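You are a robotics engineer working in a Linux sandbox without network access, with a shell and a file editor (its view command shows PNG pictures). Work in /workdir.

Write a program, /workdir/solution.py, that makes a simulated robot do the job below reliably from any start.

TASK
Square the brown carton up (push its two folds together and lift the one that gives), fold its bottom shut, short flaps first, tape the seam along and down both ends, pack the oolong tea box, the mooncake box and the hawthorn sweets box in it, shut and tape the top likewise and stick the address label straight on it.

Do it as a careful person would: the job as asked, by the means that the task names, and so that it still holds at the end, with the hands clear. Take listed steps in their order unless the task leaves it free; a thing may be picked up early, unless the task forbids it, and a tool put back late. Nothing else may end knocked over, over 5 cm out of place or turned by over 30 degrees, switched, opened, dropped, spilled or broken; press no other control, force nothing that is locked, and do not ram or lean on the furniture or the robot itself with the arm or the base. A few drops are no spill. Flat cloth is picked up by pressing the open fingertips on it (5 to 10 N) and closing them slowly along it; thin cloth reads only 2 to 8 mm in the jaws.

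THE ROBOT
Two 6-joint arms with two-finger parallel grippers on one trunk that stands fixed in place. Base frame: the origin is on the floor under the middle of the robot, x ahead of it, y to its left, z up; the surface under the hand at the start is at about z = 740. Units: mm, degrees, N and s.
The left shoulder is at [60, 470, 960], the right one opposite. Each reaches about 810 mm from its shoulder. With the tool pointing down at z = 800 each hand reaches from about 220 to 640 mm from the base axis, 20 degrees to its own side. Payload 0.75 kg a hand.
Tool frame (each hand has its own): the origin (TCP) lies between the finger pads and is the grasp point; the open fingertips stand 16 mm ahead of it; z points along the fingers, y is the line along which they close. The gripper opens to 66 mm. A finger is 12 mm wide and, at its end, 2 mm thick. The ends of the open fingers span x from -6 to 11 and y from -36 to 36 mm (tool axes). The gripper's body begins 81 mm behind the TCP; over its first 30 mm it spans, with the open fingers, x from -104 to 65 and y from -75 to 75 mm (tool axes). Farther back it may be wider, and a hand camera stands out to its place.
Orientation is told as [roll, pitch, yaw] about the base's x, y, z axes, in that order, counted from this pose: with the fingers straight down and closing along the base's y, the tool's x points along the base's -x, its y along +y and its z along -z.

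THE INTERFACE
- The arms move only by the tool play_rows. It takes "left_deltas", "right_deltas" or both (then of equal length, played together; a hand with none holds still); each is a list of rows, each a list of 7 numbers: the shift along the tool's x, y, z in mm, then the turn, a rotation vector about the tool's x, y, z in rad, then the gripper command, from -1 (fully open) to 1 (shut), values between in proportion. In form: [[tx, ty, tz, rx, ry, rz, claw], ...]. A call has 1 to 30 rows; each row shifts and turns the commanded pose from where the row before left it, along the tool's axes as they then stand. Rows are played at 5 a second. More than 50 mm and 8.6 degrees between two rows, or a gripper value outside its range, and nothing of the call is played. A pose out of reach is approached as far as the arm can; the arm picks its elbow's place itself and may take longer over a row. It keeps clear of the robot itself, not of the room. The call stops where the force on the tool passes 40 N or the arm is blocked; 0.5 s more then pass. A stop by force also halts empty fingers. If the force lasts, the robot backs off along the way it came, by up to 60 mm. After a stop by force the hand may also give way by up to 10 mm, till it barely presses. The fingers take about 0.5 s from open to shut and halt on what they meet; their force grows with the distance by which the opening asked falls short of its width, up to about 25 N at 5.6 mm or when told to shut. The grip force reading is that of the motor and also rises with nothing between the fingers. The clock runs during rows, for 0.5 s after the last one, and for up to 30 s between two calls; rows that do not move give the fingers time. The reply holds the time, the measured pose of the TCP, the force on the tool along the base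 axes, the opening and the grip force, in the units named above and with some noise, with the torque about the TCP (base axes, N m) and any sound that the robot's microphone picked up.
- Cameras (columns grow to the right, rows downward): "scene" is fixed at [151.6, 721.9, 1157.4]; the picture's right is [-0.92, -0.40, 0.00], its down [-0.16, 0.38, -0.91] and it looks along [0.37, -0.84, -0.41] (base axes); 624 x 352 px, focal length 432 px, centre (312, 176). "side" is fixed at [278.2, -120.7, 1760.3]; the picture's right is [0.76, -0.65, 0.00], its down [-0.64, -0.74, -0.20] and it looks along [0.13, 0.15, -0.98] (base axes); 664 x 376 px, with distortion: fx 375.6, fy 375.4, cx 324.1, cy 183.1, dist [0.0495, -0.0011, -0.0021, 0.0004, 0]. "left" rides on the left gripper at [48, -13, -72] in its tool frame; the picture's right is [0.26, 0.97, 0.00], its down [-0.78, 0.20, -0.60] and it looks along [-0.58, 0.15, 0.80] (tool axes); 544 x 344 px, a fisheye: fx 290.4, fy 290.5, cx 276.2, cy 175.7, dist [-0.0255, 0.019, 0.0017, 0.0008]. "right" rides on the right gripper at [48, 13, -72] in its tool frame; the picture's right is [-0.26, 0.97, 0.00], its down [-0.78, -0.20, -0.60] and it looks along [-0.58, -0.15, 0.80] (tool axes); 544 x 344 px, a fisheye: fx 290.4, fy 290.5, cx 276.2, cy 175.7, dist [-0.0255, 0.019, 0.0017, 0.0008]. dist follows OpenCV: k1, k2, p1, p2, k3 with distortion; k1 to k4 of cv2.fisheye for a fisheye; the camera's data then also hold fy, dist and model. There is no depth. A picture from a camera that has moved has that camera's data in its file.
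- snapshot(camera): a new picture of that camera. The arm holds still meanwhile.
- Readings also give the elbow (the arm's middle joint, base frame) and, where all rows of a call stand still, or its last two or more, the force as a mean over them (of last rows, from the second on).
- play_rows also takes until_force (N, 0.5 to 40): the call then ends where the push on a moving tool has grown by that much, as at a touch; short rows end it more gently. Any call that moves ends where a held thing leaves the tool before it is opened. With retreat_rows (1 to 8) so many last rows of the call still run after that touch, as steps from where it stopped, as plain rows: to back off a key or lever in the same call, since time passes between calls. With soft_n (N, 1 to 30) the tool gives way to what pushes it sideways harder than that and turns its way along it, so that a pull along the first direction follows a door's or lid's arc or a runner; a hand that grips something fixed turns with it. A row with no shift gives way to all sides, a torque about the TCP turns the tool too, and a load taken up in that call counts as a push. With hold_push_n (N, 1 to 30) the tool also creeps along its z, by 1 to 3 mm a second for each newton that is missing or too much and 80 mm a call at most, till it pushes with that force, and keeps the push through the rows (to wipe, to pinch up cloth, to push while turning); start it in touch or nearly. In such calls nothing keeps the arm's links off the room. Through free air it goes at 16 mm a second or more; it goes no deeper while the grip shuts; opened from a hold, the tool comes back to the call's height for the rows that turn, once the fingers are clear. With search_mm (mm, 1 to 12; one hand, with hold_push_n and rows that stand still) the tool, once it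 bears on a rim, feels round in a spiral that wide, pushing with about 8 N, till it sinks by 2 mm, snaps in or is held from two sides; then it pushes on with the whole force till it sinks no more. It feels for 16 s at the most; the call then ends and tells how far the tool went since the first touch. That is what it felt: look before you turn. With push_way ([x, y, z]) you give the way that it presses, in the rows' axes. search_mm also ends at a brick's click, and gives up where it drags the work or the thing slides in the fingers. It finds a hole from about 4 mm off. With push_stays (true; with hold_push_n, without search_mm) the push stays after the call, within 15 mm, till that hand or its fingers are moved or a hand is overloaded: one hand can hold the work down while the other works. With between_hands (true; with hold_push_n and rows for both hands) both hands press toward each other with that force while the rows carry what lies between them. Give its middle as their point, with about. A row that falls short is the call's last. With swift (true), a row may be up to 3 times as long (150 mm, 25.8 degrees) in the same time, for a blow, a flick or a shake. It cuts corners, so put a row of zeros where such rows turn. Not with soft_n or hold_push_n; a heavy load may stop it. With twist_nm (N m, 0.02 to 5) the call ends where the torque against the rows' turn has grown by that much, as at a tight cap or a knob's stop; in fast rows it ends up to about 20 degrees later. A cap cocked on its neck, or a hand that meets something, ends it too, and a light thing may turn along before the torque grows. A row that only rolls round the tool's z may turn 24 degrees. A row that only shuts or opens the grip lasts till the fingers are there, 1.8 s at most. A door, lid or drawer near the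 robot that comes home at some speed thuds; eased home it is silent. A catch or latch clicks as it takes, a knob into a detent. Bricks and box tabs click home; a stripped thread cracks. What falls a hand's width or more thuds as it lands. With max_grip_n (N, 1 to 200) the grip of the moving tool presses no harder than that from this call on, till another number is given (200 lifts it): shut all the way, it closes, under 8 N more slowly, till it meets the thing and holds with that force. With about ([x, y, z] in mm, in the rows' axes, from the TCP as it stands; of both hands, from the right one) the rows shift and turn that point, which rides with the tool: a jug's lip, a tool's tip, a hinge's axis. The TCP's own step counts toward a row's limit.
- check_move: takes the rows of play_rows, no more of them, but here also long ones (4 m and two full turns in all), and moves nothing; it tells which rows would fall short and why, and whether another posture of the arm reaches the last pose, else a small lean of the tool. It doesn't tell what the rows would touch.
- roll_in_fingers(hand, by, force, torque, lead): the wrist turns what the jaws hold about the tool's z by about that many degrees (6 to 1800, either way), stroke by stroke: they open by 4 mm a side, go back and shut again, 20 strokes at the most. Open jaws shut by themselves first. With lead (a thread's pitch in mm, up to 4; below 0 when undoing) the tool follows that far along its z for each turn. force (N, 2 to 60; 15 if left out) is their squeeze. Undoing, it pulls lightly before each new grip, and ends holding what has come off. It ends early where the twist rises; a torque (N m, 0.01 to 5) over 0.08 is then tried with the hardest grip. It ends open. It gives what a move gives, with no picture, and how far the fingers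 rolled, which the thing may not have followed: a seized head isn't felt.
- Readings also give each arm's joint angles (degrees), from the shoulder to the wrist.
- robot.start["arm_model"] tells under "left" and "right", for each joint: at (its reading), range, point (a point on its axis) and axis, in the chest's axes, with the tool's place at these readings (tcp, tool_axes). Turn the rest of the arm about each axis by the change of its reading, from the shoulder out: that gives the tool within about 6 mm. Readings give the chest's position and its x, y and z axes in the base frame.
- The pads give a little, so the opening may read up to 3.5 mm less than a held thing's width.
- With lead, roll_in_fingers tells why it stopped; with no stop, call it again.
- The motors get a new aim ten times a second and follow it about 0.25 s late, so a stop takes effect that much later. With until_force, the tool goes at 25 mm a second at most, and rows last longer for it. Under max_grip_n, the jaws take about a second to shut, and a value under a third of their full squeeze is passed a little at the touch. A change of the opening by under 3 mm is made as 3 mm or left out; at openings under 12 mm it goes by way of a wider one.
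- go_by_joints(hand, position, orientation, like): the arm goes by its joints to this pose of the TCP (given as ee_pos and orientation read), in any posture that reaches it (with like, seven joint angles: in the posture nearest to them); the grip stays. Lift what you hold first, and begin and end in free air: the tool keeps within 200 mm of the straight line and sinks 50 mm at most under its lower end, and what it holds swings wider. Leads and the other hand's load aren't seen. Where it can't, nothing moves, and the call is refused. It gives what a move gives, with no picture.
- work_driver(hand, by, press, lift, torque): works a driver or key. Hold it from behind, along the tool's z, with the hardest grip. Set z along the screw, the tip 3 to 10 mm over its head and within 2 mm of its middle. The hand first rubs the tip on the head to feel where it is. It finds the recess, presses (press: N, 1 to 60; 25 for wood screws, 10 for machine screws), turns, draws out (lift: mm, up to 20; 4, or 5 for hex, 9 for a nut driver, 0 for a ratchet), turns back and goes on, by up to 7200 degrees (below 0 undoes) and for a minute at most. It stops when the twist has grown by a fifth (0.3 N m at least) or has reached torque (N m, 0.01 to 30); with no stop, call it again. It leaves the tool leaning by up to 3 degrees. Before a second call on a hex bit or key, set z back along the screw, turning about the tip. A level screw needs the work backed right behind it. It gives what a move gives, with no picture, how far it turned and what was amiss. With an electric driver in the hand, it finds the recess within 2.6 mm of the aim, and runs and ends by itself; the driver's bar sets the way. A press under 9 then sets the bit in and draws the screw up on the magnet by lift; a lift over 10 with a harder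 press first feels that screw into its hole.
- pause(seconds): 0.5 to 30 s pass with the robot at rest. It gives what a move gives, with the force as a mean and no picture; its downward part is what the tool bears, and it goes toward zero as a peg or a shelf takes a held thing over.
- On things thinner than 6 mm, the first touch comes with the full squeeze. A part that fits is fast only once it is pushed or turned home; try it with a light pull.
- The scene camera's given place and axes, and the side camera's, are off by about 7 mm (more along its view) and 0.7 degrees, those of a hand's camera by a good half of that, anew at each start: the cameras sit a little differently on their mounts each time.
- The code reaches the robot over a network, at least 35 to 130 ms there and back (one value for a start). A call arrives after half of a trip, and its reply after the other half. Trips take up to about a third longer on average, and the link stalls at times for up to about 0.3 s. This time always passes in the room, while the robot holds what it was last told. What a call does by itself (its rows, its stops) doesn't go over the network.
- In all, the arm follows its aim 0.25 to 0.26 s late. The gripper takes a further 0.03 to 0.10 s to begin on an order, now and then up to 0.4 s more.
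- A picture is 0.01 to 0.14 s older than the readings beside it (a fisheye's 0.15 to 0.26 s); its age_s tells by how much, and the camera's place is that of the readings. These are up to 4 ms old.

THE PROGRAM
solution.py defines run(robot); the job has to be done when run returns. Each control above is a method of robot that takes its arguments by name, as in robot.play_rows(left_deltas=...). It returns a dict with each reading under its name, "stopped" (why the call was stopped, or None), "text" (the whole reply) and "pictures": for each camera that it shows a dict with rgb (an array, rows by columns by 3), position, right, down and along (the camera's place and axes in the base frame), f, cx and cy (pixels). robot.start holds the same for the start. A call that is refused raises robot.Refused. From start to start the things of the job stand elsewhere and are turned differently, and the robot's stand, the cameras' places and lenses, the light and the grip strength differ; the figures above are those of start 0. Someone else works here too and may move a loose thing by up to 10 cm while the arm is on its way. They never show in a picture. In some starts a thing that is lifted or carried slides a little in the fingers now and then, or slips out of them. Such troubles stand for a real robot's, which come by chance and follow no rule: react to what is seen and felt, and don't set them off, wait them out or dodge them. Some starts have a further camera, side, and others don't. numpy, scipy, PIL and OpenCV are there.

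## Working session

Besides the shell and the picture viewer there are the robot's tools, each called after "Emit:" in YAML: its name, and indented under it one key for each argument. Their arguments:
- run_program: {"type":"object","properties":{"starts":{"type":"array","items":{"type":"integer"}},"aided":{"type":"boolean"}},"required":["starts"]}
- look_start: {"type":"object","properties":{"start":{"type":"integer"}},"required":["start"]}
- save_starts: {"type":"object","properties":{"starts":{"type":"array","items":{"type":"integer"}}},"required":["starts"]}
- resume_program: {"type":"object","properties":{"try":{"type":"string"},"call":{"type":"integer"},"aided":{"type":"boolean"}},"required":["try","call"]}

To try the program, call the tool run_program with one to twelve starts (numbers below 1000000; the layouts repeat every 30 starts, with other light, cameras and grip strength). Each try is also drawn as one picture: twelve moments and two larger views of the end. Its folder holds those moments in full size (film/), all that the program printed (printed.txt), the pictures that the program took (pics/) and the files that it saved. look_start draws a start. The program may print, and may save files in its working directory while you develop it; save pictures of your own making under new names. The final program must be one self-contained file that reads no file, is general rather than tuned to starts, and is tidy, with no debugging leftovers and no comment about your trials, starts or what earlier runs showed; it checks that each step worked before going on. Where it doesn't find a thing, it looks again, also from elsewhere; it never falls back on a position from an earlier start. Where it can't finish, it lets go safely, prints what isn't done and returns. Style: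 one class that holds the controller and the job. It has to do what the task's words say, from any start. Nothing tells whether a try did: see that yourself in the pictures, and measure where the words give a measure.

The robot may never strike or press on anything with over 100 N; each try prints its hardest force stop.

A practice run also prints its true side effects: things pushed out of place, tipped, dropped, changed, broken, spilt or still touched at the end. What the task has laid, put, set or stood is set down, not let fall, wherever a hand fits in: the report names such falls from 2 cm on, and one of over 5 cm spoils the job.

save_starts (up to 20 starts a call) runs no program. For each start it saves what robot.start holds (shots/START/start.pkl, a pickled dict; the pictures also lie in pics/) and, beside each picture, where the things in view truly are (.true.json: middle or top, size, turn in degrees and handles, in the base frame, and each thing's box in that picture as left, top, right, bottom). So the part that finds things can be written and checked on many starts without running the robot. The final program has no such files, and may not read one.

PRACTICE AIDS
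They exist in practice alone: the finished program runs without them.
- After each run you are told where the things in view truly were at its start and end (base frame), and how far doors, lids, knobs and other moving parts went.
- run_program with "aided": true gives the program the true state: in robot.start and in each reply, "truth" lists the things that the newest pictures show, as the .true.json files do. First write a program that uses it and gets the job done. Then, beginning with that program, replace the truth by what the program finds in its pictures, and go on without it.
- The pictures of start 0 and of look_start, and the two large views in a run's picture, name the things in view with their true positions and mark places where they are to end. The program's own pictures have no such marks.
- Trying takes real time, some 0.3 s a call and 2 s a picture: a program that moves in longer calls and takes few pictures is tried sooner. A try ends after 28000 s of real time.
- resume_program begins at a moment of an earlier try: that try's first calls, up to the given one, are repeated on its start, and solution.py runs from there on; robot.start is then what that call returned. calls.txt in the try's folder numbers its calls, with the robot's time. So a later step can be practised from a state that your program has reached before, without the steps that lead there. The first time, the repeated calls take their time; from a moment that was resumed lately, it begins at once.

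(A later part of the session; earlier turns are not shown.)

```bash
cd /workdir; cat dev/src/00_base.py dev/src/20_things.py; cat dev/dry3.py
```

```text
"""Makes up a brown carton, packs three boxes in it, tapes it shut and labels it.

Lengths are in mm, angles in degrees, forces in N. Places are in the base frame. The pose of a
thing on the table is (x, y, heading). The pose of a hand is the TCP and a matrix whose columns
are the tool's axes.
"""
import itertools
import re
from functools import partial

import cv2
import numpy as np
from scipy.ndimage import distance_transform_edt, gaussian_filter1d, map_coordinates
from scipy.optimize import least_squares
from scipy.spatial.transform import Rotation


# ---------------------------------------------------------------------------------- geometry

def vec(*values):
    return np.array(values, float)


AHEAD, LEFTWARD, UP = np.eye(3)
TABLE = 740.0


def norm(v):
    return np.linalg.norm(v, axis=-1)


def unit(v):
    return v / norm(v)


def cos(angle):
    return np.cos(np.radians(angle))


def sin(angle):
    return np.sin(np.radians(angle))


def wrap(angle, period=360):
    return (angle + period / 2) % period - period / 2


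def heading(angle):
    return vec(cos(angle), sin(angle), 0)


def bearing(v):
    return np.degrees(np.arctan2(v[1], v[0]))


def turn(axis, angle=1.0):
    """The rotation by angle times the length of axis."""
    return cv2.Rodrigues(np.radians(angle) * np.asarray(axis, float))[0]


def turn_of(matrix):
    """The rotation vector of a matrix."""
    return np.degrees(Rotation.from_matrix(matrix).as_rotvec())


def frame(along, closing):
    """Tool axes with the fingers pointing one way and closing as nearly as can be another."""
    z = unit(along)
    y = unit(closing - z * (z @ closing))
    return np.column_stack([np.cross(y, z), y, z])


def placed(points, pose):
    """Points of a thing, given in its own axes from the table top, in the base frame."""
    return points @ turn(UP, pose[2]).T + (pose[0], pose[1], TABLE)


def aim(place=None, axes=None, claw=None, push=None):
    """A waypoint of a hand. What is left out stays as it was; push is the force to exert."""
    given = {'place': place, 'axes': axes, 'claw': claw, 'push': push}
    return {key: value for key, value in given.items() if value is not None}


def tip_aim(place, axes, claw=None, push=None, corner=0):
    """A waypoint given by the fingertips: by their middle, or by a corner along the tool's x."""
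    return aim(place - axes @ vec(6 * corner, 0, 16), axes, claw, push)


def opening(width):
    return 1 - width / 33


# -------------------------------------------------------------------------------------- arms
# The six joints of either arm are counted in the left arm's sense.

HANDS = LEFT, RIGHT = 'left', 'right'
SIDE = {LEFT: 1, RIGHT: -1}
SHOULDER = {LEFT: vec(60, 470, 960), RIGHT: vec(60, -470, 960)}
JOINT_SENSE = {LEFT: np.ones(6), RIGHT: vec(-1, 1, 1, -1, 1, -1)}
UPPER_ARM, FOREARM, HAND_LENGTH, ELBOW_SET = 305.94, 300.0, 200.0, 11.31
JOINT_LOW, JOINT_HIGH = vec(-175, -104, 2, -175, -105, -175), vec(175, 70, 178, 175, 126, 175)
JOINT_STIFFNESS = vec(2.3, 4.6, 4.5, 1.5, 2.5, 1.0)  # N m per degree
JOINT_FRICTION = vec(.18, .85, .42, .2, .25, .28)  # degrees by which a joint trails its command
TOOL_DOWN = np.diag([-1.0, 1.0, -1.0])
OPEN, SHUT = -1.0, 1.0
NO_PUSH = np.zeros(3)


def links(hand, q):
    """The elbow, the wrist, and the frames of the waist, the forearm, the wrist and the tool."""
    waist = turn(UP, -q[0])
    elbow = SHOULDER[hand] + UPPER_ARM * waist @ vec(sin(q[1] + ELBOW_SET), 0, cos(q[1] + ELBOW_SET))
    forearm = waist @ turn(LEFTWARD, q[1] + q[2] - 90) @ turn(AHEAD, -q[3])
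    flange = forearm @ turn(LEFTWARD, q[4]) @ turn(AHEAD, -q[5])
    return elbow, elbow + FOREARM * forearm[:, 0], waist, forearm, flange[:, ::-1] * (-1, 1, 1)


def forward(hand, q):
    _, wrist, _, _, axes = links(hand, q)
    return wrist + HAND_LENGTH * axes[:, 2], axes


def inverse(hand, place, axes, near=None):
    """Joint angles for a pose: nearest to near, or else with the wrist bent down.

    A pose that is too far away gives the outstretched arm, which is outside the joints' range.
    """
    wrist = place - HAND_LENGTH * axes[:, 2] - SHOULDER[hand]
    span = norm(wrist)
    lift = np.degrees(np.arctan2(wrist[2], norm(wrist[:2])) + np.arccos(np.clip(
        (UPPER_ARM ** 2 + span ** 2 - FOREARM ** 2) / (2 * UPPER_ARM * span), -1, 1)))
    bend = np.degrees(np.arccos(np.clip(
        (span ** 2 - UPPER_ARM ** 2 - FOREARM ** 2) / (2 * UPPER_ARM * FOREARM), -1, 1)))
    forearm = turn(UP, bearing(wrist)) @ turn(LEFTWARD, bend - lift)
    m = forearm.T @ (axes * (-1, 1, 1))[:, ::-1]
    q = vec(-bearing(wrist), 90 - lift - ELBOW_SET, bend + ELBOW_SET, -bearing((-m[2, 0], m[1, 0])),
            np.degrees(np.arccos(np.clip(m[0, 0], -1, 1))), -bearing((m[0, 2], m[0, 1])))
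    if near is None:
        return q
    flipped = q * (1, 1, 1, 1, -1, 1) + (0, 0, 0, 180, 0, 180)
    return near + min(wrap(q - near), wrap(flipped - near), key=lambda step: np.abs(step).sum())


def joint_margin(q):
    """How far a posture is from the joints' limits and from the outstretched arm."""
    return min((q - JOINT_LOW).min(), (JOINT_HIGH - q).min(), q[2] - ELBOW_SET - 12)


def jacobian(hand, q, point):
    """The shift of a point of the tool frame (m per radian) by each joint, one row a joint."""
    elbow, wrist, waist, forearm, axes = links(hand, q)
    pivots = np.array([SHOULDER[hand], SHOULDER[hand], elbow, wrist, wrist, wrist])
    ways = np.array([-UP, waist[:, 1], waist[:, 1], -forearm[:, 0], forearm[:, 1], -axes[:, 2]])
    return np.cross(ways, wrist + axes @ (point + (0, 0, HAND_LENGTH)) - pivots) / 1000


def reaches(hand, waypoint, margin=4):
    """Whether a waypoint lies within the joints' range, away from the straight wrist."""
    q = inverse(hand, waypoint['place'], waypoint['axes'])
    return joint_margin(q) > margin and q[4] > 8


def facing(angle, tilt, roll=0):
    """Tool axes with the fingers tilted from straight down toward a heading, the camera behind them.

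    With roll the wrist also leans to the left of that heading.
    """
    return turn(UP, angle) @ turn(AHEAD, -roll) @ turn(LEFTWARD, -tilt) @ TOOL_DOWN


def sag(hand, q):
    """The degrees by which the arm's own weight bends its joints."""
    elbow, wrist = links(hand, q)[:2]
    outward = heading(-q[0])
    return vec(0, (elbow + 2 * wrist - 3 * SHOULDER[hand]) @ outward / 920, (wrist - elbow) @ outward / 750, 0, 0, 0)


def camera_mount(hand):
    """The place and the axes (right, down, along) of a hand's camera in the tool frame."""
    axes = turn(UP, -15 * SIDE[hand]) @ turn(LEFTWARD, -36.5) @ turn(UP, 90)
    return vec(48, -13 * SIDE[hand], -72), axes


def viewing(hand, eye, target, downward):
    """The waypoint that has the hand's camera at eye, with the target above the fingers."""
    offset, mount = camera_mount(hand)
    along = unit(target - eye)
    right = unit(np.cross(downward, along))
    axes = np.column_stack([right, np.cross(along, right), along]) @ turn(AHEAD, -12) @ mount.T
    return aim(eye - axes @ offset, axes)


# ------------------------------------------------------------------------------------ things

# The flat carton, about its middle. The fold that gives is at +x, the bottom flaps are at -y.
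FLAT = np.concatenate([block((-170, -30), (-47, 47), (0, 8)), block((-166.5, -33.5), (-117, 117), (4, 8)),
                       block((-30, 170), (-51, 51), (0, 12)), block((-26.5, 166.5), (-121, 121), (9, 12)),
                       block((-166.5, 26.5), (-121, 121), (0, 3))])
FLAT_RIM = np.concatenate([corners(np.linspace(-170, 170, 15), (-121, 121), (0,)),
                           corners((-170, 170), np.linspace(-121, 121, 11), (0,))])
FINGER_LANE = block((-215, 260), (-45, 45), (0, 1))
SQUARING_ROOM = np.concatenate([FLAT_RIM, corners((-240, -205), (-25, 0, 25), (0,)),
                                corners((200, 235, 270), (-70, 0, 70), (0,)),
                                corners((300,), (-25, 25), (0,))])
LONG_HINGE, SHORT_HINGE = 51, 47  # from the middle of the walls
ON_FLAPS, ON_BOTTOM = LONG_HINGE + 70, LONG_HINGE + 3  # heights of that middle over the table
PIVOT = 24  # from that middle toward the open end
STRAIGHT, FOLDED = (0, 0, 0, 0), (90, 90, 90, 90)
BOXES = {'mooncake box': (RED, (110, 56, 36)), 'hawthorn sweets box': (YELLOW, (85, 45, 32)),
         'oolong tea box': (GREEN, (105, 54, 40))}
# Where each box goes: along the carton, and how far above its floor. The last lies on the other two.
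PACKED_AT = {'oolong tea box': (30, 0), 'mooncake box': (-30, 0), 'hawthorn sweets box': (0, 40)}
FLOOR = 6
# The tape gun's x runs from the handle toward the roller, and its z away from its side plate.
GUN_HANDLE = block((-153, -27), (-29, -9), (-17, 17))
GUN_HUB, GUN_ROLL = disc(vec(35.5, 8, 25), 37), disc(vec(35.5, 8, 24), 55)
GUN_BULK = np.concatenate([GUN_HANDLE, GUN_ROLL, block((80, 154), (-63, -5), (-29, 29))])
GUN_ROLLER, ROLLER_RADIUS = vec(141.5, -50.5, 0), 10
GUN_HOLD, GUN_TAIL, GUN_PIVOT, HANDLE_WIDTH = vec(-50, -19, -7), vec(-132, -19, 0), vec(-46, -19, -13), 23
GUN_DROOP = 46  # by which it is let swing down in the fingers
# The ways in which it can lie: its roll, its pitch and the height of its middle.
ON_PLATE, PLATE_UP, ON_BACK, ON_BELLY = GUN_LIES = (0, 0, 29), (180, 3, 25), (-90, 22, 49), (90, 6, 45)
# The label's x runs from its free end into the feeder.
LABEL = block((-57, 57), (-38, 38), (74.5, 75))
FEEDER = block((-34, 84), (-60, 60), (0, 75))


def box_shape(size):
    return block((-size[0] / 2, size[0] / 2), (-size[1] / 2, size[1] / 2), (0, size[2]))


def carton_shape(upper, lower, corner=90):
    """The opened carton about its middle, with its long walls along x and its flaps at both ends of z.

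    upper and lower are the flaps' inward angles at the walls toward -y, +x, +y and -x.
    """
    slant = 70 * heading(corner)
    posts = [-100 * AHEAD - slant, 100 * AHEAD - slant, 100 * AHEAD + slant, -100 * AHEAD + slant]
    parts = []
    for i, post in enumerate(posts):
        side = posts[(i + 1) % 4] - post
        hinge = SHORT_HINGE if i % 2 else LONG_HINGE
        panels = [block((0, 3), (0, norm(side)), (-hinge, hinge))]
        for end, angle in (1, upper[i]), (-1, lower[i]):
            flap = block((0, 3), (3.5, norm(side) - 3.5), sorted((0, 70 * end)))
            panels.append(flap @ turn(LEFTWARD, angle * end) + UP * hinge * end)
        parts.append(np.concatenate(panels) @ [np.cross(unit(side), UP), unit(side), UP] + post)
    return np.concatenate(parts)


def lying_carton(corner, far=STRAIGHT):
    """The carton on a long wall, about that wall's middle, with open flaps toward -y."""
    return (carton_shape(STRAIGHT, far, corner) + 70 * heading(corner)) @ turn(AHEAD, 90).T + 3 * UP


def standing_carton(level, upper):
    """The carton on end, with its middle at the level ON_FLAPS or ON_BOTTOM."""
    return carton_shape(upper, STRAIGHT if level == ON_FLAPS else FOLDED) + UP * level


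def pivot_height(rolled):
    """The height of the point by which the carton is squeezed, when rolled so far off its open flaps."""
    return 103 * sin(rolled) + max((ON_FLAPS - PIVOT) * cos(rolled), -(ON_BOTTOM + PIVOT) * cos(rolled))


def rolled_carton(rolled):
    """The carton with its bottom shut, about that point."""
    return (carton_shape(FOLDED, STRAIGHT) + UP * PIVOT) @ turn(LEFTWARD, -rolled).T + UP * pivot_height(rolled)


def lying_gun(points, lie):
    roll, pitch, height = lie
    return points @ (turn(LEFTWARD, -pitch) @ turn(AHEAD, roll)).T + UP * height


def gun_parts(lie):
    """What shows from above of a gun that lies so: its red parts, and its tape."""
    if lie == ON_PLATE:
        red, tape = [GUN_HANDLE, GUN_HUB], [GUN_ROLL]
    elif lie == PLATE_UP:
        red, tape = [np.minimum(GUN_HANDLE, (-42, 99, 99))], [GUN_ROLL[:6, ::-1] * (1, 1, -1)]
    else:
        red, tape = [GUN_HANDLE], [block((-15, 86), (-32, 48), (-24, 24)), block((105, 150), (-55, -45), (-24, 24))]
    return [lying_gun(part, lie) for part in red], [lying_gun(part, lie) for part in tape]


def gun_axes(lean):
    """The axes of the gun on its roller, travelling along x with its handle leaning that way."""
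    return turn(LEFTWARD, lean) @ np.column_stack([-UP, -AHEAD, LEFTWARD])


def hand_points(width):
    """Points on the surface of a hand in the tool frame, with its fingers so far open."""
    fingers = [corners((-6 - .34 * back, 6 + .34 * back), vec(-1, 1) * (width / 2 + 2 + .32 * back), (16 - back,))
               for back in (0, 16, 36, 56, 76)]
    return np.concatenate([*fingers, corners((-22, 22), (-75, -38, 0, 38, 75), (-81, -112)),
                           corners((45, 65), (-30, 0, 30), (-82, -103)),
                           corners((-65, -92, -120), (-30, 30), (-110, -150)),
                           corners((-35, 35), (-35, 35), (-150, -195, -235))])


"""dry run of the later steps"""
import sys; sys.path.insert(0,'/workdir/dev')
from dry2 import *
def load(n):
    job.fit=realfit; P=Dry(n); st=pickle.load(open(f'/tmp/lay{n}.pkl','rb')); P.__dict__.update(st); P.worst={}; P.rows=P.calls=P.pics=0
    P.things['gun']=lying_gun(GUN_BULK,ON_PLATE),vec(*P.things['gun'][1][:3],*ON_PLATE)
    P.things['carton']=FLAT,P.things['carton'][1]
    P.finders=lambda:{n:(lambda V,n=n:P.things[n]) for n in P.things}; job.fit=lambda f,g,*a,**k:(np.array(g,float),1.); P.lay_out=lambda:0
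    P.is_taped=lambda *a:True; P.find_packed=lambda n,v:vec(PACKED_AT[n][0],0,40); P.moves=[]; P.find_box=lambda n,v:P.things[n]
    lag=P.lag; P.lag=lambda h:lag(h)+UP*(5 if sys._getframe(1).f_code.co_name in('raise_walls','<dictcomp>') else 14 if sys._getframe(1).f_code.co_name=='land_roller' else 0)
    return P
if __name__=='__main__':
  for n in map(int,sys.argv[2:] or range(30)):
    P=load(n)
    for name,f,c in P.steps()[1:int(sys.argv[1])]:
        try: f(); c()
        except RuntimeError as e: print('FAIL',n,name,e,[x.lineno for x in traceback.extract_tb(sys.exc_info()[2])][1:-2]); break
        if len(sys.argv)==3 or any(v[0]<{'arms':20,'joint':3,'q6':7,'room':8}[k] for k,v in P.worst.items()): report(P,'%d %s'%(n,name[:12]))
        P.worst={}
```

```bash
cd /workdir; cat dev/src/40_table.py; cat dev/wrap.py
```

```text
    # ---------------------------------------------------------------------------- the table

    def survey(self):
        """Calibrates, finds the things, and maps what else stands on the table."""
        views = self.calibrate()
        for name, finder in self.finders().items():
            self.things[name] = finder(views[12:]) or self.insist(finder, name)
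        marks = [(FLAT, CARTON_COLOURS, self.things['carton'][1]), (LABEL, (WHITE,), self.things['feeder'][1]),
                 *((self.things[name][0], BOXES[name][:1], self.things[name][1]) for name in BOXES)]
        self.adjust(views, marks, (12, 6, 3, 3))
        for name, finder in self.finders().items():
            self.things[name] = finder(views[12:]) or self.things[name]
        known = np.any([footprint(placed(*thing), 10) for thing in self.things.values()], 0)
        self.table_top = cv2.medianBlur(np.uint8((share(views, 0, (TABLE_TOP,)) > .2) | known), 5) > 0
        behind = room(self.table_top | (PLAN[..., 0] < 500))
        self.furniture = np.where(behind > 0, np.minimum(20 + 1.4 * behind, 270), 0)
        self.furniture[PLAN[..., 0] < SHELF_FRONT] = SHELF_HEIGHT

    def finders(self):
        """For each thing, what turns views into its (shape, pose), or into None."""
        return {'carton': self.find_flat, 'gun': self.find_gun, 'feeder': self.find_feeder,
                **{name: lambda views, name=name: self.find_box(name, views) for name in BOXES}}

    def find_gun(self, views):
        """The tape gun. The three values of its pose are followed by those of the way it lies."""
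        allowed = (PLAN[..., 1] > 0) & ~footprint(placed(*self.things['carton']), 30)
        found = []
        for lie in GUN_LIES:
            red, tape = gun_parts(lie)
            parts = [(part, share(views, np.percentile(part[..., 2], 70) - 2, colours))
                     for group, colours in ((red, (RED,)), (tape, (RED, TAPE, YELLOW))) for part in group]
            pose, score = search(parts, range(0, 360, 6), allowed)
            pose, support = fit(lambda v: placed(np.concatenate(red), v), pose, (15, 15, 8), views, (RED,), NEARBY)
            if score > (.4 if lie == ON_PLATE else .48) and support > .5:
                found.append((score + support, lying_gun(GUN_BULK, lie), vec(*pose, *lie)))
                if lie == ON_PLATE and score + support > 1.35:
                    break
        return max(found, key=lambda entry: entry[0])[1:] if found else None

    def find_feeder(self, views):
        parts = [(LABEL, share(views, 75, (WHITE,))), (FEEDER, share(views, 60, (WHITE, GREY, DARK)))]
        pose, score = search(parts, range(-90, 90, 5), room(share(views, 0, (TABLE_TOP,)) > .5) < 70)
        pose, support = fit(lambda v: placed(LABEL, v), pose, (15, 15, 10), views, (WHITE,), NEARBY)
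        return (np.concatenate([LABEL, FEEDER]), pose) if score > .5 and support > .5 else None

    def find_box(self, name, views):
        """A box on the table, lying flat or, after a fall, on another face."""
        colour, (length, width, height) = BOXES[name]
        allowed = ~footprint(placed(*self.things['gun']), 10)
        found = []
        for size in (length, width, height), (length, height, width), (width, height, length):
            shape = box_shape(size)
            pose, score = search([(shape, share(views, .8 * size[2], (colour,)))], range(0, 180, 6), allowed)
            clear = showing(views, placed(shape, pose), (colour,))
            pose, support = fit(lambda v: placed(shape, v), pose, (15, 15, 15), clear, (colour,), NEARBY)
            found.append((support - .15 * (size[2] != height), shape, pose) if score > .18 else (0,))
            if found[-1][0] > .75:
                break
        support, *box = max(found, key=lambda entry: entry[0])
        return tuple(box) if support > .5 else None

    def relief(self, *without):
        """The height of what stands on each cell of the plan, with a margin round it."""
        heights = self.furniture
        for name, (shape, pose) in self.things.items():
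            if name not in without:
                heights = np.maximum(heights, footprint(placed(shape, pose), 4) * shape[..., 2].max())
        return heights

    def is_clear(self, hand, waypoint, width, relief):
        """Whether a hand reaches a waypoint without meeting anything in a relief."""
        points = waypoint['place'] + hand_points(width) @ waypoint['axes'].T
        return reaches(hand, waypoint) and (points[:, 2] - TABLE - lookup(relief, cells(points), 0)).min() > 3

    # -------------------------------------------------------------------------------- boxes

    def box_grips(self, name, tilts, sideways=(0,)):
        """The ways to take a box across its width, best first: (hand, point, axes) in its own frame."""
        shape, pose = self.things[name]
        length, width, height = np.ptp(shape, axis=(0, 1))
        relief = self.relief(name)
        grips = []
        for hand, tilt, side, shift, flip in itertools.product(HANDS, tilts, sideways, (0, .25, -.25), (0, 180)):
            axes = facing(flip, tilt, side)
            grip = hand, turn(UP, flip) @ vec(shift * length, 0, height - 2 - abs(tilt) / 5), axes
            if self.can_hold(grip, pose, width, relief):
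                roll = inverse(hand, *self.gripping(grip, pose).values())[5]
                cost = abs(tilt) + 2 * abs(side) + 60 * abs(shift) + 60 * (hand == LEFT) + abs(roll) / 50
                grips.append((cost, grip))
        return [grip for _, grip in sorted(grips, key=lambda entry: entry[0])]

    def gripping(self, grip, pose, lift=0):
        _, point, axes = grip
        return aim(placed(point, pose) + UP * lift, turn(UP, pose[2]) @ axes)

    def can_hold(self, grip, pose, width, relief):
        return all(self.is_clear(grip[0], self.gripping(grip, pose, lift), min(66, width + 14), relief)
                   for lift in (0, HOVER))

    def take_box(self, name, grip):
        """Takes a box and lifts it. False, with the hand open above it, if it moved or slipped."""
        hand, (shape, pose) = grip[0], self.things[name]
        width = np.ptp(shape[..., 1])
        above = self.gripping(grip, pose, HOVER)
        behind = aim(above['place'] + 35 * above['axes'][:, 0], above['axes'])
        self.travel({hand: {**(behind if reaches(hand, behind) else above), 'claw': OPEN}}, rest=2)
        seen, support = fit(lambda v: placed(shape, v), pose, (6, 6, 6), self.look(hand), BOXES[name][:1], NEARBY)
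        if support > .65:
            pose = seen
        else:
            self.find_again(name)
            change = self.things[name][1] - pose
            if norm(change[:2]) + abs(wrap(change[2], 180)) > 10:
                return False
            self.travel({hand: above})
        self.things[name] = shape, pose
        self.go({hand: [self.gripping(grip, pose, 30)]}, rest=1)
        self.settle(hand)
        held = self.move({hand: [self.gripping(grip, pose)]}, CREEP) and self.lag(hand)[2] < 6
        if held:
            self.move({hand: [aim(claw=SHUT)]}, rest=5, max_grip_n=BOX_GRIP)
            held = self.holds(hand, width) and self.move({hand: [self.gripping(grip, pose, HOVER)]})
        if not (held and self.holds(hand, width)):
            self.move({hand: [aim(claw=OPEN), aim(), self.gripping(grip, pose, HOVER)]}, SLOW)
            return False
        self.held_box = name, grip
        return True

    def set_box_down(self, pose):
        """Carries the held box to a pose on the table."""
        name, grip = self.held_box
        hand, shape = grip[0], self.things[name][0]
        self.travel({hand: self.gripping(grip, pose, HOVER)})
        self.go({hand: [self.gripping(grip, pose, 30)]})
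        self.go({hand: [self.gripping(grip, pose, 2)]}, CREEP)
        self.things[name] = shape, pose
        self.release(hand, np.ptp(shape[..., 1]), HOVER)

    def holds(self, hand, width, within=5):
        return abs(self.width(hand) - width + 1.3) < within

    def release(self, hand, width, lift):
        """Rests what the hand holds on what is under it, opens a little and rises."""
        self.bear({hand: -3 * UP})
        self.held_box = None
        self.go({hand: [aim(claw=max(OPEN, opening(width + 10)))]}, rest=2)
        self.go({hand: [self.shifted(hand, 35 * UP, push=NO_PUSH)]}, SLOW)
        self.go({hand: [self.shifted(hand, (lift - 35) * UP)]})

    def find_again(self, name, hands=HANDS):
        self.things[name] = self.insist(self.finders()[name], name, hands)

    def parking(self, name, grip, zone):
        """The best pose outside a zone at which a grip can set a box down and an upright one take it."""
        hand, shape = grip[0], self.things[name][0]
        relief = self.relief(name)
        space = room((relief > 0) | ~self.table_top | zone)
        rim = corners(np.linspace(-1, 1, 5), (-1, 0, 1), (0,)) * np.ptp(shape, axis=(0, 1)) / 2
        poses = corners(np.arange(280, 560, 20), np.arange(100, 580, 20) * SIDE[hand], np.arange(-180, 180, 30))
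        free = np.array([lookup(space, cells(placed(rim, pose)), 0).min() for pose in poses])
        cost = norm(poses[:, :2] - PARKING[hand]) - 8 * np.minimum(free, 45)
        cost += np.abs(wrap(poses[:, 2] - self.things[name][1][2])) / 4
        upright = [(hand, UP * (shape[..., 2].max() - 2), facing(flip, PACKING_TILT)) for flip in (0, 180)]
        for pose in poses[free > 12][np.argsort(cost[free > 12])]:
            if self.can_hold(grip, pose, 60, relief) and any(self.can_hold(way, pose, 60, relief) for way in upright):
                return pose
        return None

    def shift_box(self, name, zone):
        """One try at moving a box out of a zone, to where a hand takes it from straight above."""
        grips = self.box_grips(name, (0, 15, -15, 30, -30, 45, -45), (0, 10, -10))
        if not grips:
            return self.draw_box(name)
        for keep_out, grip in itertools.product((zone, False), grips[:4]):
            pose = self.parking(name, grip, keep_out)
            if pose is not None:
                break
        else:
            raise RuntimeError(f'there is no room to set the {name} down')
        if not self.take_box(name, grip):
            return self.find_again(name)
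        self.set_box_down(pose)
        if grip[0] == LEFT:
            self.retire(LEFT)

    def draw_box(self, name):
        """Draws a box that no grip reaches toward the nearer shoulder, under a fingertip."""
        shape, pose = self.things[name]
        top = placed(UP * shape[..., 2].max(), pose)
        hand = min(HANDS, key=lambda hand: norm(SHOULDER[hand] - top))
        space = room(self.relief(name) > 12)
        rim = placed(shape, pose).reshape(-1, 3)
        shifts = {veer: 60 * heading(bearing(SHOULDER[hand] - top) + veer) for veer in range(-75, 76, 15)}
        veer = max(shifts, key=lambda veer: min(15, lookup(space, cells(rim + shifts[veer]), 0).min()) - abs(veer) / 10)
        self.drag({hand: [top, top + shifts[veer]]}, 4)
        self.find_again(name)

    def drag(self, tracks, force):
        """Presses shut fingertips on the first points of {hand: points} and draws them along the rest."""
        def touching(hand, point):
            hinge = unit(np.cross(UP, SHOULDER[hand] - point))
            for tilt in range(0, 46, 3):
                waypoint = tip_aim(point + UP * 6 * sin(tilt), turn(hinge, tilt) @ TOOL_DOWN, SHUT)
                if all(reaches(hand, aim(waypoint['place'] + UP * lift, waypoint['axes']), 6) for lift in (0, 80)):
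                    break
            return waypoint

        paths = {hand: [touching(hand, point) for point in points] for hand, points in tracks.items()}
        self.travel({hand: {**path[0], 'place': path[0]['place'] + 80 * UP} for hand, path in paths.items()})
        self.go({hand: [self.shifted(hand, -60 * UP)] for hand in paths})
        self.go({hand: [self.shifted(hand, -17 * UP)] for hand in paths}, CREEP)
        self.bear({hand: -force * UP for hand in paths})
        self.go({hand: [self.shifted(hand, point['place'] - path[0]['place'], axes=point['axes']) for point in path[1:]]
                 for hand, path in paths.items()}, SLOW)
        self.go({hand: [aim(push=NO_PUSH), self.shifted(hand, 80 * UP)] for hand in paths})

    def clear_zone(self, zone):
        """Moves the boxes out of a zone."""
        for attempt in range(12):
            inside = [name for name in BOXES if (footprint(placed(*self.things[name])) & zone).any()]
            if not inside:
                return
            inside.sort(key=lambda name: norm(self.things[name][1][:2] - PARKING[RIGHT]))
            self.shift_box(inside[attempt // 4 % len(inside)], zone)
        raise RuntimeError('a box is in the way')

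    # ---------------------------------------------------------------------- the flat carton

    def plan_slide(self, last):
        """Poses along which the flat carton slides, clear of what must stay, till it can be squared at a heading.

        Returns their cost and the poses.
        """
        start = self.things['carton'][1]
        space = room(self.relief('carton', *BOXES) > 0)
        places = corners(np.arange(320, 520, 10), np.arange(-40, 260, 10))
        angles = np.linspace(start[2], last, 5 + int(abs(start[2] - last) / 7))[1:]

        def crowding(points, angle):
            spots = places[:, None] + (points @ turn(UP, angle).T)[:, :2]
            return 30 * np.maximum(0, 22 - lookup(space, cells(spots), 0).min(1)) ** 2

        steps = norm(places[:, None] - places) ** 2
        cost, parents = norm(places - start[:2]) ** 2, []
        for angle in angles[:-1]:
            total = (cost + crowding(FLAT_RIM, angle))[:, None] + steps
            parents.append(total.argmin(0))
            cost = total.min(0)
        cost += 4 * crowding(SQUARING_ROOM, last) + norm(places - SQUARING_POSE[:2]) ** 2
        path = [cost.argmin()]
        for parent in parents[::-1]:
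            path.insert(0, parent[path[0]])
        cost = cost.min() + 6 * (last - SQUARING_POSE[2]) ** 2 + 30 * abs(last - start[2])
        return cost, np.vstack([start, np.column_stack([places[path], angles])])

    def slide(self, path):
        """Slides the flat carton along a path of poses under two fingertips."""
        spots = corners(np.arange(-150, 151, 10), np.arange(-100, 101, 10), (10,))
        tracks = np.stack([placed(spots, pose) for pose in path], 1)
        costs = {hand: norm(tracks[..., :2] - (380, 100 * SIDE[hand])).max(1) for hand in HANDS}
        apart = (tracks[:, None, :, 1] - tracks[None, :, :, 1]).min(2)
        cost = costs[LEFT][:, None] + 2 * costs[RIGHT] + 20 * np.maximum(0, 175 - apart)
        self.drag(dict(zip(HANDS, tracks[list(np.unravel_index(cost.argmin(), cost.shape))])), 6)

    def lay_out(self):
        """Brings the flat carton to where it can be squared, with the boxes out of the way."""
        for _ in range(8):
            _, path = min(map(self.plan_slide, SQUARING_POSE[2] + np.arange(-14, 8, 7)), key=lambda plan: plan[0])
< truncated lines 269-280 >
... 18 and abs(path[-1, 2] - path[0, 2]) < 6:
                return
            self.slide(path[np.abs(path[:, 2] - path[0, 2]) < 56])
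            self.find_again('carton')
        raise RuntimeError('the flat carton does not come into place')

"""dev wrapper: state saving for resume, truth, pictures"""
import sys,os,pickle,glob,time,traceback; sys.path.insert(0,'/workdir/dev')
import job; from job import *
np.set_printoptions(precision=1,suppress=True,linewidth=170)
class Spy:
    def __init__(s,robot): s.r=robot; s.start=robot.start; s.Refused=robot.Refused; s.n=0; s.truth={}; s.last=robot.start; s.note(robot.start)
    def note(s,r):
        for t in r.get('truth',[]): s.truth[t['name']]=t
        if 'left_ee_pos' in r: s.last=r
    def __getattr__(s,k):
        def call(**kw):
            r=getattr(s.r,k)(**kw); s.n+=1; s.note(r)
            if k!='snapshot':
                odd=[l[:200] for l in r['text'].split('\n') if l and not l.startswith(('left_','right_','clock','chest','left joints','right joints','stops so far'))]
                if odd: print('   !!#%d'%s.n,odd)
            return r
        return call
def key(r): return np.r_[r['clock']*8,np.array(r['left_ee_pos'])+r['right_ee_pos'],r['left_joint angles']]
def begin(robot,cls=Packer):
    spy=Spy(robot); P=cls(spy); P.done=0
    if robot.start['clock']>0:
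        fs=sorted(glob.glob('/workdir/dev/st2/*.key'),key=os.path.getmtime,reverse=True)
        f=min(fs,key=lambda f:np.abs(np.loadtxt(f)-key(robot.start)).sum().round()); st=pickle.load(open(f[:-4]+'.pkl','rb'))
        spy.n,spy.truth=st.pop('_n'),st.pop('_truth'); P.__dict__.update(st); P.reading=robot.start
        if 'gun' in P.things and len(P.things['gun'][1])==3: P.things['gun']=P.things['gun'][0],vec(*P.things['gun'][1],*ON_PLATE); P.gun_home=None
        if 'carton' in P.things and len(P.things['carton'][1])==3: P.things['carton']=FLAT,P.things['carton'][1]
    return P
def mark(P,tag=''):
    if getattr(P,'dry',False): return
    P.wait(.5); os.makedirs('/workdir/dev/st2',exist_ok=True); f='/workdir/dev/st2/%d_%d'%(time.time()*100,P.robot.n)
    st={k:v for k,v in P.__dict__.items() if k not in('robot',) and not callable(v)}; st['reading']={k:v for k,v in P.reading.items() if k not in('pictures',)}
    pickle.dump(dict(st,_n=P.robot.n,_truth=P.robot.truth),open(f+'.pkl','wb')); np.savetxt(f+'.key',key(P.reading))
    print('== call %d t=%.0f %s'%(P.robot.n,P.reading['clock'],tag))
def show(P,tag='',hs=HANDS):
    f=lambda v:' '.join('%.0f'%x for x in v)
    print('  #%d'%P.robot.n,tag,' || '.join('%s %s lag %s F %s w %.1f'%(h[0],f(P.pose(h)[0]),f(P.lag(h)),f(P.reading.get(h+'_mean force',P.reading[h+'_wrist_force'])),P.width(h)) for h in hs))
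def ang(P):
    if not P.robot.truth: return
    T=P.robot.truth; c=T.get('brown carton',{})
    print('      T',c.get('centre'),c.get('yaw'),c.get('tilt'),' '.join(''.join(w[0] if w!='back' else 'k' for w in n.split()[2:] if w!='flap')+'=%d'%t['now'] for n,t in sorted(T.items()) if 'now' in t))
def tell(P,*keys):
    for n,t in P.robot.truth.items():
        if any(k in n for k in keys) and 'goal' not in n: print('      T',n.replace('brown carton ',''),t.get('centre',t.get('top')),*[f'{k}={t[k]}' for k in('yaw','tilt','now','foot_top_z') if k in t])
def trueflat(P):
    from pnp import truepose
    v=truepose(P.robot.truth); return vec(*(v[:2]+70*heading(v[2])[:2]),v[2])
def draw(views,shape,colours=None,name=None,cols=4,w=460):
    ims=[]
    for v in views:
        im=cv2.resize(v['rgb'][...,::-1],None,fx=2,fy=2)
        for s in (shape if isinstance(shape,list) else [shape]):
            for u in outline(v,s)[1]: cv2.circle(im,tuple(np.int32((u+.25)*2*16)),24,(255,0,255),-1,cv2.LINE_AA,4)
        ims.append(cv2.resize(im,(w,w*344//544),interpolation=cv2.INTER_AREA))
    ims+=[ims[0]*0]*(-len(ims)%cols); cv2.imwrite(name,np.vstack([np.hstack(ims[i:i+cols]) for i in range(0,len(ims),cols)]))
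PAL=np.array([(150,200,150),(60,100,150),(0,140,255),(0,255,255),(0,0,255),(0,130,0),(128,128,128),(0,0,0),(255,255,255)],np.uint8)
def crops(views,shape,name,size=220,cols=6,classes=True,pad=20):
    ims=[]
    for v in views:
        px=project(v,shape.reshape(-1,3)); c=(px.max(0)+px.min(0))/2; r=np.ptp(px,axis=0).max()/2+pad
        if not(0<c[0]<v['rgb'].shape[1] and 0<c[1]<v['rgb'].shape[0]): continue
        k=size/(2*r); M=np.array([[k,0,size/2-k*c[0]],[0,k,size/2-k*c[1]]])
        for src in (v['rgb'][...,::-1],PAL[v['colour']])[:1+classes]:
            im=cv2.warpAffine(src,M,(size,size))
            for u in outline(v,shape)[1]: cv2.circle(im,tuple(np.int32((M@np.r_[u,1])*16)),20,(255,0,255),-1,cv2.LINE_AA,4)
            ims.append(im)
    ims+=[ims[0]*0]*(-len(ims)%cols); cv2.imwrite(name,np.vstack([np.hstack(ims[i:i+cols]) for i in range(0,len(ims),cols)]))
def trace(P,moves=True,fits=True):
    """prints after each move and fit"""
    real=job.fit; mv=P.move
    def f(*a,**k):
        r=real(*a,**k)
        if len(r[0])<10: print('    fit',sys._getframe(1).f_code.co_qualname.split('.')[1],r[0],'%.2f'%r[1])
        else: print('    calib %.2f'%r[1])
        return r
    if fits: job.fit=f
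    def m(paths,*a,**k):
        r=mv(paths,*a,**k); fr=sys._getframe(1)
        while fr.f_code.co_name in('go','settle','bear','travel','m','split'): name=fr.f_code.co_name; fr=fr.f_back
        if P.verbose and (P.verbose is True or fr.f_code.co_name in P.verbose): show(P,'%s:%d'%(fr.f_code.co_name[:12],fr.f_lineno),list(paths)); P.extra()
        return r
    P.move=m; P.verbose=moves; P.extra=lambda:ang(P)
    lk=P.look
    def look(*c):
        V=lk(*c); P.__dict__.setdefault('_n_looks',0); pickle.dump([{k:v for k,v in w.items() if k not in('light',)} for w in V],open('views%03d.pkl'%P.robot.n,'wb')); return V
    P.look=look
def loadviews(f):
    V=pickle.load(open(f,'rb'))
    for v in V: sort_colours(v,None)
    return V
def steps(P,*S):
    for name,f in S:
        if name=='lay': P.lay_out(); P.lay_out=lambda:0; mark(P,name); continue
        try: f()
        except Exception as e: print('FAIL',name,repr(e),[x.lineno for x in traceback.extract_tb(sys.exc_info()[2])][1:]); return False
        mark(P,name); ang(P)
    return True
_ang=ang
def ang(P):
    T=P.robot.truth; c=T.get('brown carton')
    if c: print('      T %d %d %d y%d t%d'%(*c['centre'],c['yaw'],c.get('tilt',0)),' '.join(''.join(w[0] if w!='back' else 'k' for w in n.split()[2:] if w!='flap')+'=%d'%t['now'] for n,t in sorted(T.items()) if 'now' in t and abs(t['now'])>2 and not n.endswith(('back wall','right wall'))))
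def gun(P):
    t=P.robot.truth.get('red tape gun')
    if t: print('      T gun %d %d %d y%d t%d'%(*t['centre'],t['yaw'],t.get('tilt',0)),end='')
    if P.gun_grip is not None:
        p,Q=P.pose(LEFT); m=p+Q@P.gun_grip[0]; r=p+Q@(P.gun_grip[0]+P.gun_grip[1]@GUN_ROLLER); c=P.things['carton'][1]
        print(' model-true',(m-t['centre']).round(),'roller',((r-placed(UP*(P.level+ON_BOTTOM),c))@turn(UP,c[2])).round(),end='')
    print()
def gun(P):
    t=P.robot.truth.get('red tape gun'); c=P.robot.truth.get('brown carton')
    if not t: return
    s='      T gun '
    if P.gun_grip is not None and c:
        p,Q=P.pose(LEFT); m=p+Q@P.gun_grip[0]; G=Q@P.gun_grip[1]
        h=vec(*t['handles'][0])-t['centre']; hm=G@vec(-93.7,-19,0); Gt=turn(np.cross(unit(hm),unit(h)),57.3)@G
        R=turn(UP,P.things['carton'][1][2]); a=P.things['carton'][1][2]; a=a+wrap(c['yaw']-a,180); Rt=turn(UP,a)
        side=np.sign((vec(*c['centre'])-placed(0*UP,P.things['carton'][1]))@R[:,1]); mid=vec(*c['centre'])-71.5*side*Rt[:,1]+UP*54
        s+='true-model %s rot %s roller %s true %s'%(((t['centre']-m)@G).round(),(turn_of(G.T@Gt))[1:].round(),P.roller().round(),((t['centre']+Gt@GUN_ROLLER-mid)@Rt).round())
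    else: s+='%d %d %d y%d t%d'%(*t['centre'],t['yaw'],t.get('tilt',0))
    print(s)
def strip(views,pose,level,name,extra=()):
    """the seam unrolled, one row a view"""
    u,a=np.meshgrid(np.arange(-205,205,.4),np.arange(60,-60,-.8))
    pts=placed(np.dstack([np.clip(u,-103,103),a,level+ON_BOTTOM-np.maximum(0,np.abs(u)-103)]),pose); rows=[]
    for v in views:
        px=project(v,pts).astype(np.float32); im=cv2.remap(v['rgb'][...,::-1],px[...,0],px[...,1],cv2.INTER_CUBIC)
        e=(v['eye']-placed(0*UP,pose))@heading(pose[2]); im[(np.abs(u)>103)&(e*np.sign(u)<110)]=0
        for x in(-153,-103,103,153): cv2.line(im,(int((x+205)/.4),0),(int((x+205)/.4),15),(255,0,255))
        cv2.putText(im,v['camera'],(5,30),0,.5,(255,255,255)); rows.append(im)
    cv2.imwrite(name,np.vstack(rows))
def fine(P,names,per=1,pics=False):
    """plays the waypoints of these methods one by one, with prints"""
    mv=P.move; P._shots=[]
    def split(paths,speed=BRISK,rest=0,**k):
        a=(speed,); k['rest']=rest
        stack=[f.name for f in traceback.extract_stack()]
        if not set(stack)&set(names) or set(stack)&{'travel','insist'}: return mv(paths,*a,**k)
        n=len(next(iter(paths.values())))
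        for i in range(0,n,per):
            r=mv({h:w[i:i+per] for h,w in paths.items()},*a,**(k if i+per>=n else {**k,'rest':0})); show(P,'',list(paths)); ang(P)
            if pics: P._shots.append([P.robot.snapshot(camera=c)['pictures'][c]['rgb'] for c in pics])
            if not r: return False
        return True
    P.move=split
def sheet(P,name,w=320,cols=4):
    ims=[cv2.resize(im[...,::-1],(w,w*9//16),interpolation=cv2.INTER_AREA) for s in P._shots for im in s]
    ims+=[ims[0]*0]*(-len(ims)%cols); cv2.imwrite(name,np.vstack([np.hstack(ims[i:i+cols]) for i in range(0,len(ims),cols)]))
def roller(P):
    """true and believed roller in the carton's frame (from the top's middle)"""
    P.robot.snapshot(camera='scene'); t=P.robot.truth.get('red tape gun'); c=P.robot.truth.get('brown carton')
    if not t or P.gun_grip is None: return
    p,Q=P.pose(LEFT); G=Q@P.gun_grip[1]; pose=P.things['carton'][1]
    h=vec(*t['handles'][0])-t['centre']; hm=G@vec(-93.7,-19,0); Gt=turn(np.cross(unit(hm),unit(h)),57.3)@G
    a=pose[2]+wrap(c['yaw']-pose[2],180); Rt=turn(UP,a); side=np.sign((vec(*c['centre'])-placed(0*UP,pose))@Rt[:,1]); mid=vec(*c['centre'])-71.5*side*Rt[:,1]; mid[2]=TABLE+P.level+ON_BOTTOM-(3 if P.level==ON_BOTTOM else 0)
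    x=Rt.T@Gt[:,0]; xm=Rt.T@G[:,0]
    print('      T roller',((t['centre']+Gt@GUN_ROLLER-mid)@Rt).round(),'model',((p+Q@P.contact[LEFT]-mid)@Rt).round(),'lean %.0f/%.0f side %.0f'%(np.degrees(np.arctan2(-x[0],-x[2])),np.degrees(np.arctan2(-xm[0],-xm[2])),np.degrees(np.arcsin(x[1]))),'carton',((mid-placed(0*UP,pose))@Rt)[:2].round(),'top',c['centre'][2]-740)
def seat(P):
    """true minus model of the gun, in the gun's axes"""
    t=P.robot.truth.get('red tape gun')
    if not t or P.gun_grip is None: return
    p,Q=P.pose(LEFT); m=p+Q@P.gun_grip[0]; G=Q@P.gun_grip[1]
    h=vec(*t['handles'][0])-t['centre']; hm=G@vec(-93.7,-19,0); Gt=turn(np.cross(unit(hm),unit(h)),57.3)@G
    print('      T seat',((t['centre']+Gt@GUN_PIVOT-m-G@GUN_PIVOT)@G).round(),turn_of(G.T@Gt)[1:].round())
class Quit(BaseException): pass
def whole(P,upto=99,moves=False,patience=1):
    """the whole job from the marked step on, with marks and prints"""
    trace(P,moves,True); S=P.steps(); lay=P.lay_out
    P.lay_out=lambda:(lay(),mark(P,'laid'))
    if P.robot.truth:
        mv=P.move
        def m(paths,*a,**k):
            r=mv(paths,*a,**k); fr=sys._getframe(1)
            if fr.f_back.f_code.co_name in('tape_runs','land_roller','tape_far_end','tape_near_end') and LEFT in paths and any(np.any(w.get('push',0)) for w in paths[LEFT][-1:]): print('  #%d w %.1f a %d'%(P.robot.n,P.width(LEFT),P.tape_aside)); roller(P)
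            return r
        P.move=m
    def wrap_action(name,f):
        def g():
            try: return f()
            except Exception as e:
                print('FAIL #%d'%P.robot.n,name,repr(e)[:200],[(x.name,x.lineno) for x in traceback.extract_tb(sys.exc_info()[2]) if x.filename.endswith('job.py')][-4:]); show(P); ang(P); raise
        return g
    def wrap_check(name,f):
        def g():
            r=wrap_action('check '+name,f)()
            if not r:
                print('NOT YET #%d'%P.robot.n,name); ang(P)
                if P.attempt>=patience: raise Quit
            return r
        return g
    try:
        while P.done<min(upto,len(S)):
            name,a,c=S[P.done]
            if not P.achieve(name,wrap_action(name,a),wrap_check(name,c)): print('GAVE UP',name); P.withdraw(); break
            P.done+=1; mark(P,name); ang(P)
            if 'tape' in name: tell(P,'gun')
            if 'pack' in name: tell(P,name[9:])
            if 'label' in name: tell(P,'label')
    except Quit: print('GAVE UP early')
    except Exception: print('CRASH',traceback.format_exc()[-900:])
    print('\n'*3000)
def true_gun(t,G):
    """true axes of the gun from centre, handle, yaw and tilt, near G"""
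    h=vec(*t['handles'][0])-t['centre']
    def res(v):
        R=G@turn(v); x=R[:,0]
        return np.r_[(R@vec(-93.7,-19,0)-h)/.45,(np.degrees(np.arccos(R[2,2]))-t.get('tilt',0))/.3,wrap(bearing(x)-t['yaw'])*norm(x[:2])/(.3*norm(x[:2])+.05),v/15]
    return G@turn(least_squares(res,np.zeros(3)).x)
def roller_of(t,c,pq,grip,pose,level):
    p,Q=pq; G=Q@grip[1]; Gt=true_gun(t,G)
    a=pose[2]+wrap(c['yaw']-pose[2],180); Rt=turn(UP,a); side=np.sign((vec(*c['centre'])-placed(0*UP,pose))@Rt[:,1]); mid=vec(*c['centre'])-71.5*side*Rt[:,1]; mid[2]=TABLE+level+ON_BOTTOM-(3 if level==ON_BOTTOM else 0)
    f=lambda v:'[%s]'%' '.join('%.0f'%x for x in v)
    off=(mid-placed(0*UP,pose))@Rt
    return 'roller %s believed %s rot %s carton %s'%(f((t['centre']+Gt@GUN_ROLLER-mid)@Rt),f((p+Q@grip[0]+G@GUN_ROLLER-placed(UP*(level+ON_BOTTOM),pose))@turn(UP,pose[2])),f(turn_of(G.T@Gt)),f([*off[:2],a-pose[2]]))
def roller(P):
    P.robot.snapshot(camera='scene'); t=P.robot.truth.get('red tape gun'); c=P.robot.truth.get('brown carton')
    if t and P.gun_grip is not None: print('      T',roller_of(t,c,P.pose(LEFT),P.gun_grip,P.things['carton'][1],P.level))
def st(P,tag=''):
    """true seat against the nominal one"""
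    t=P.robot.truth.get('red tape gun'); p,Q=P.pose(LEFT); seat_=facing(180,0).T@turn(LEFTWARD,GUN_DROOP); off=facing(180,0).T@(GUN_PIVOT-GUN_HOLD)-seat_@GUN_PIVOT; G=Q@seat_; Gt=true_gun(t,G)
    print(tag,'#%d w%.1f g%.1f'%(P.robot.n,P.width(LEFT),P.reading['left_gripper_force']),'pivot',((t['centre']+Gt@GUN_PIVOT-(p+Q@off)-G@GUN_PIVOT)@G).round(),'rot',turn_of(G.T@Gt).round(1))
def picviews(folder,first,last):
    """views from a try's pics, with the cameras as told"""
    import json; V=[]
    for f in sorted(glob.glob(folder+'/pics/*.png')):
        n,cam=os.path.basename(f)[:-4].split('_')
        if first<=int(n)<=last:
            v=json.load(open(f[:-4]+'.json')); v.update(rgb=cv2.imread(f)[...,::-1].copy(),camera=cam,eye=vec(*v['position']),axes=np.column_stack([v['right'],v['down'],v['along']])); sort_colours(v,None); V.append(v)
    return V
```

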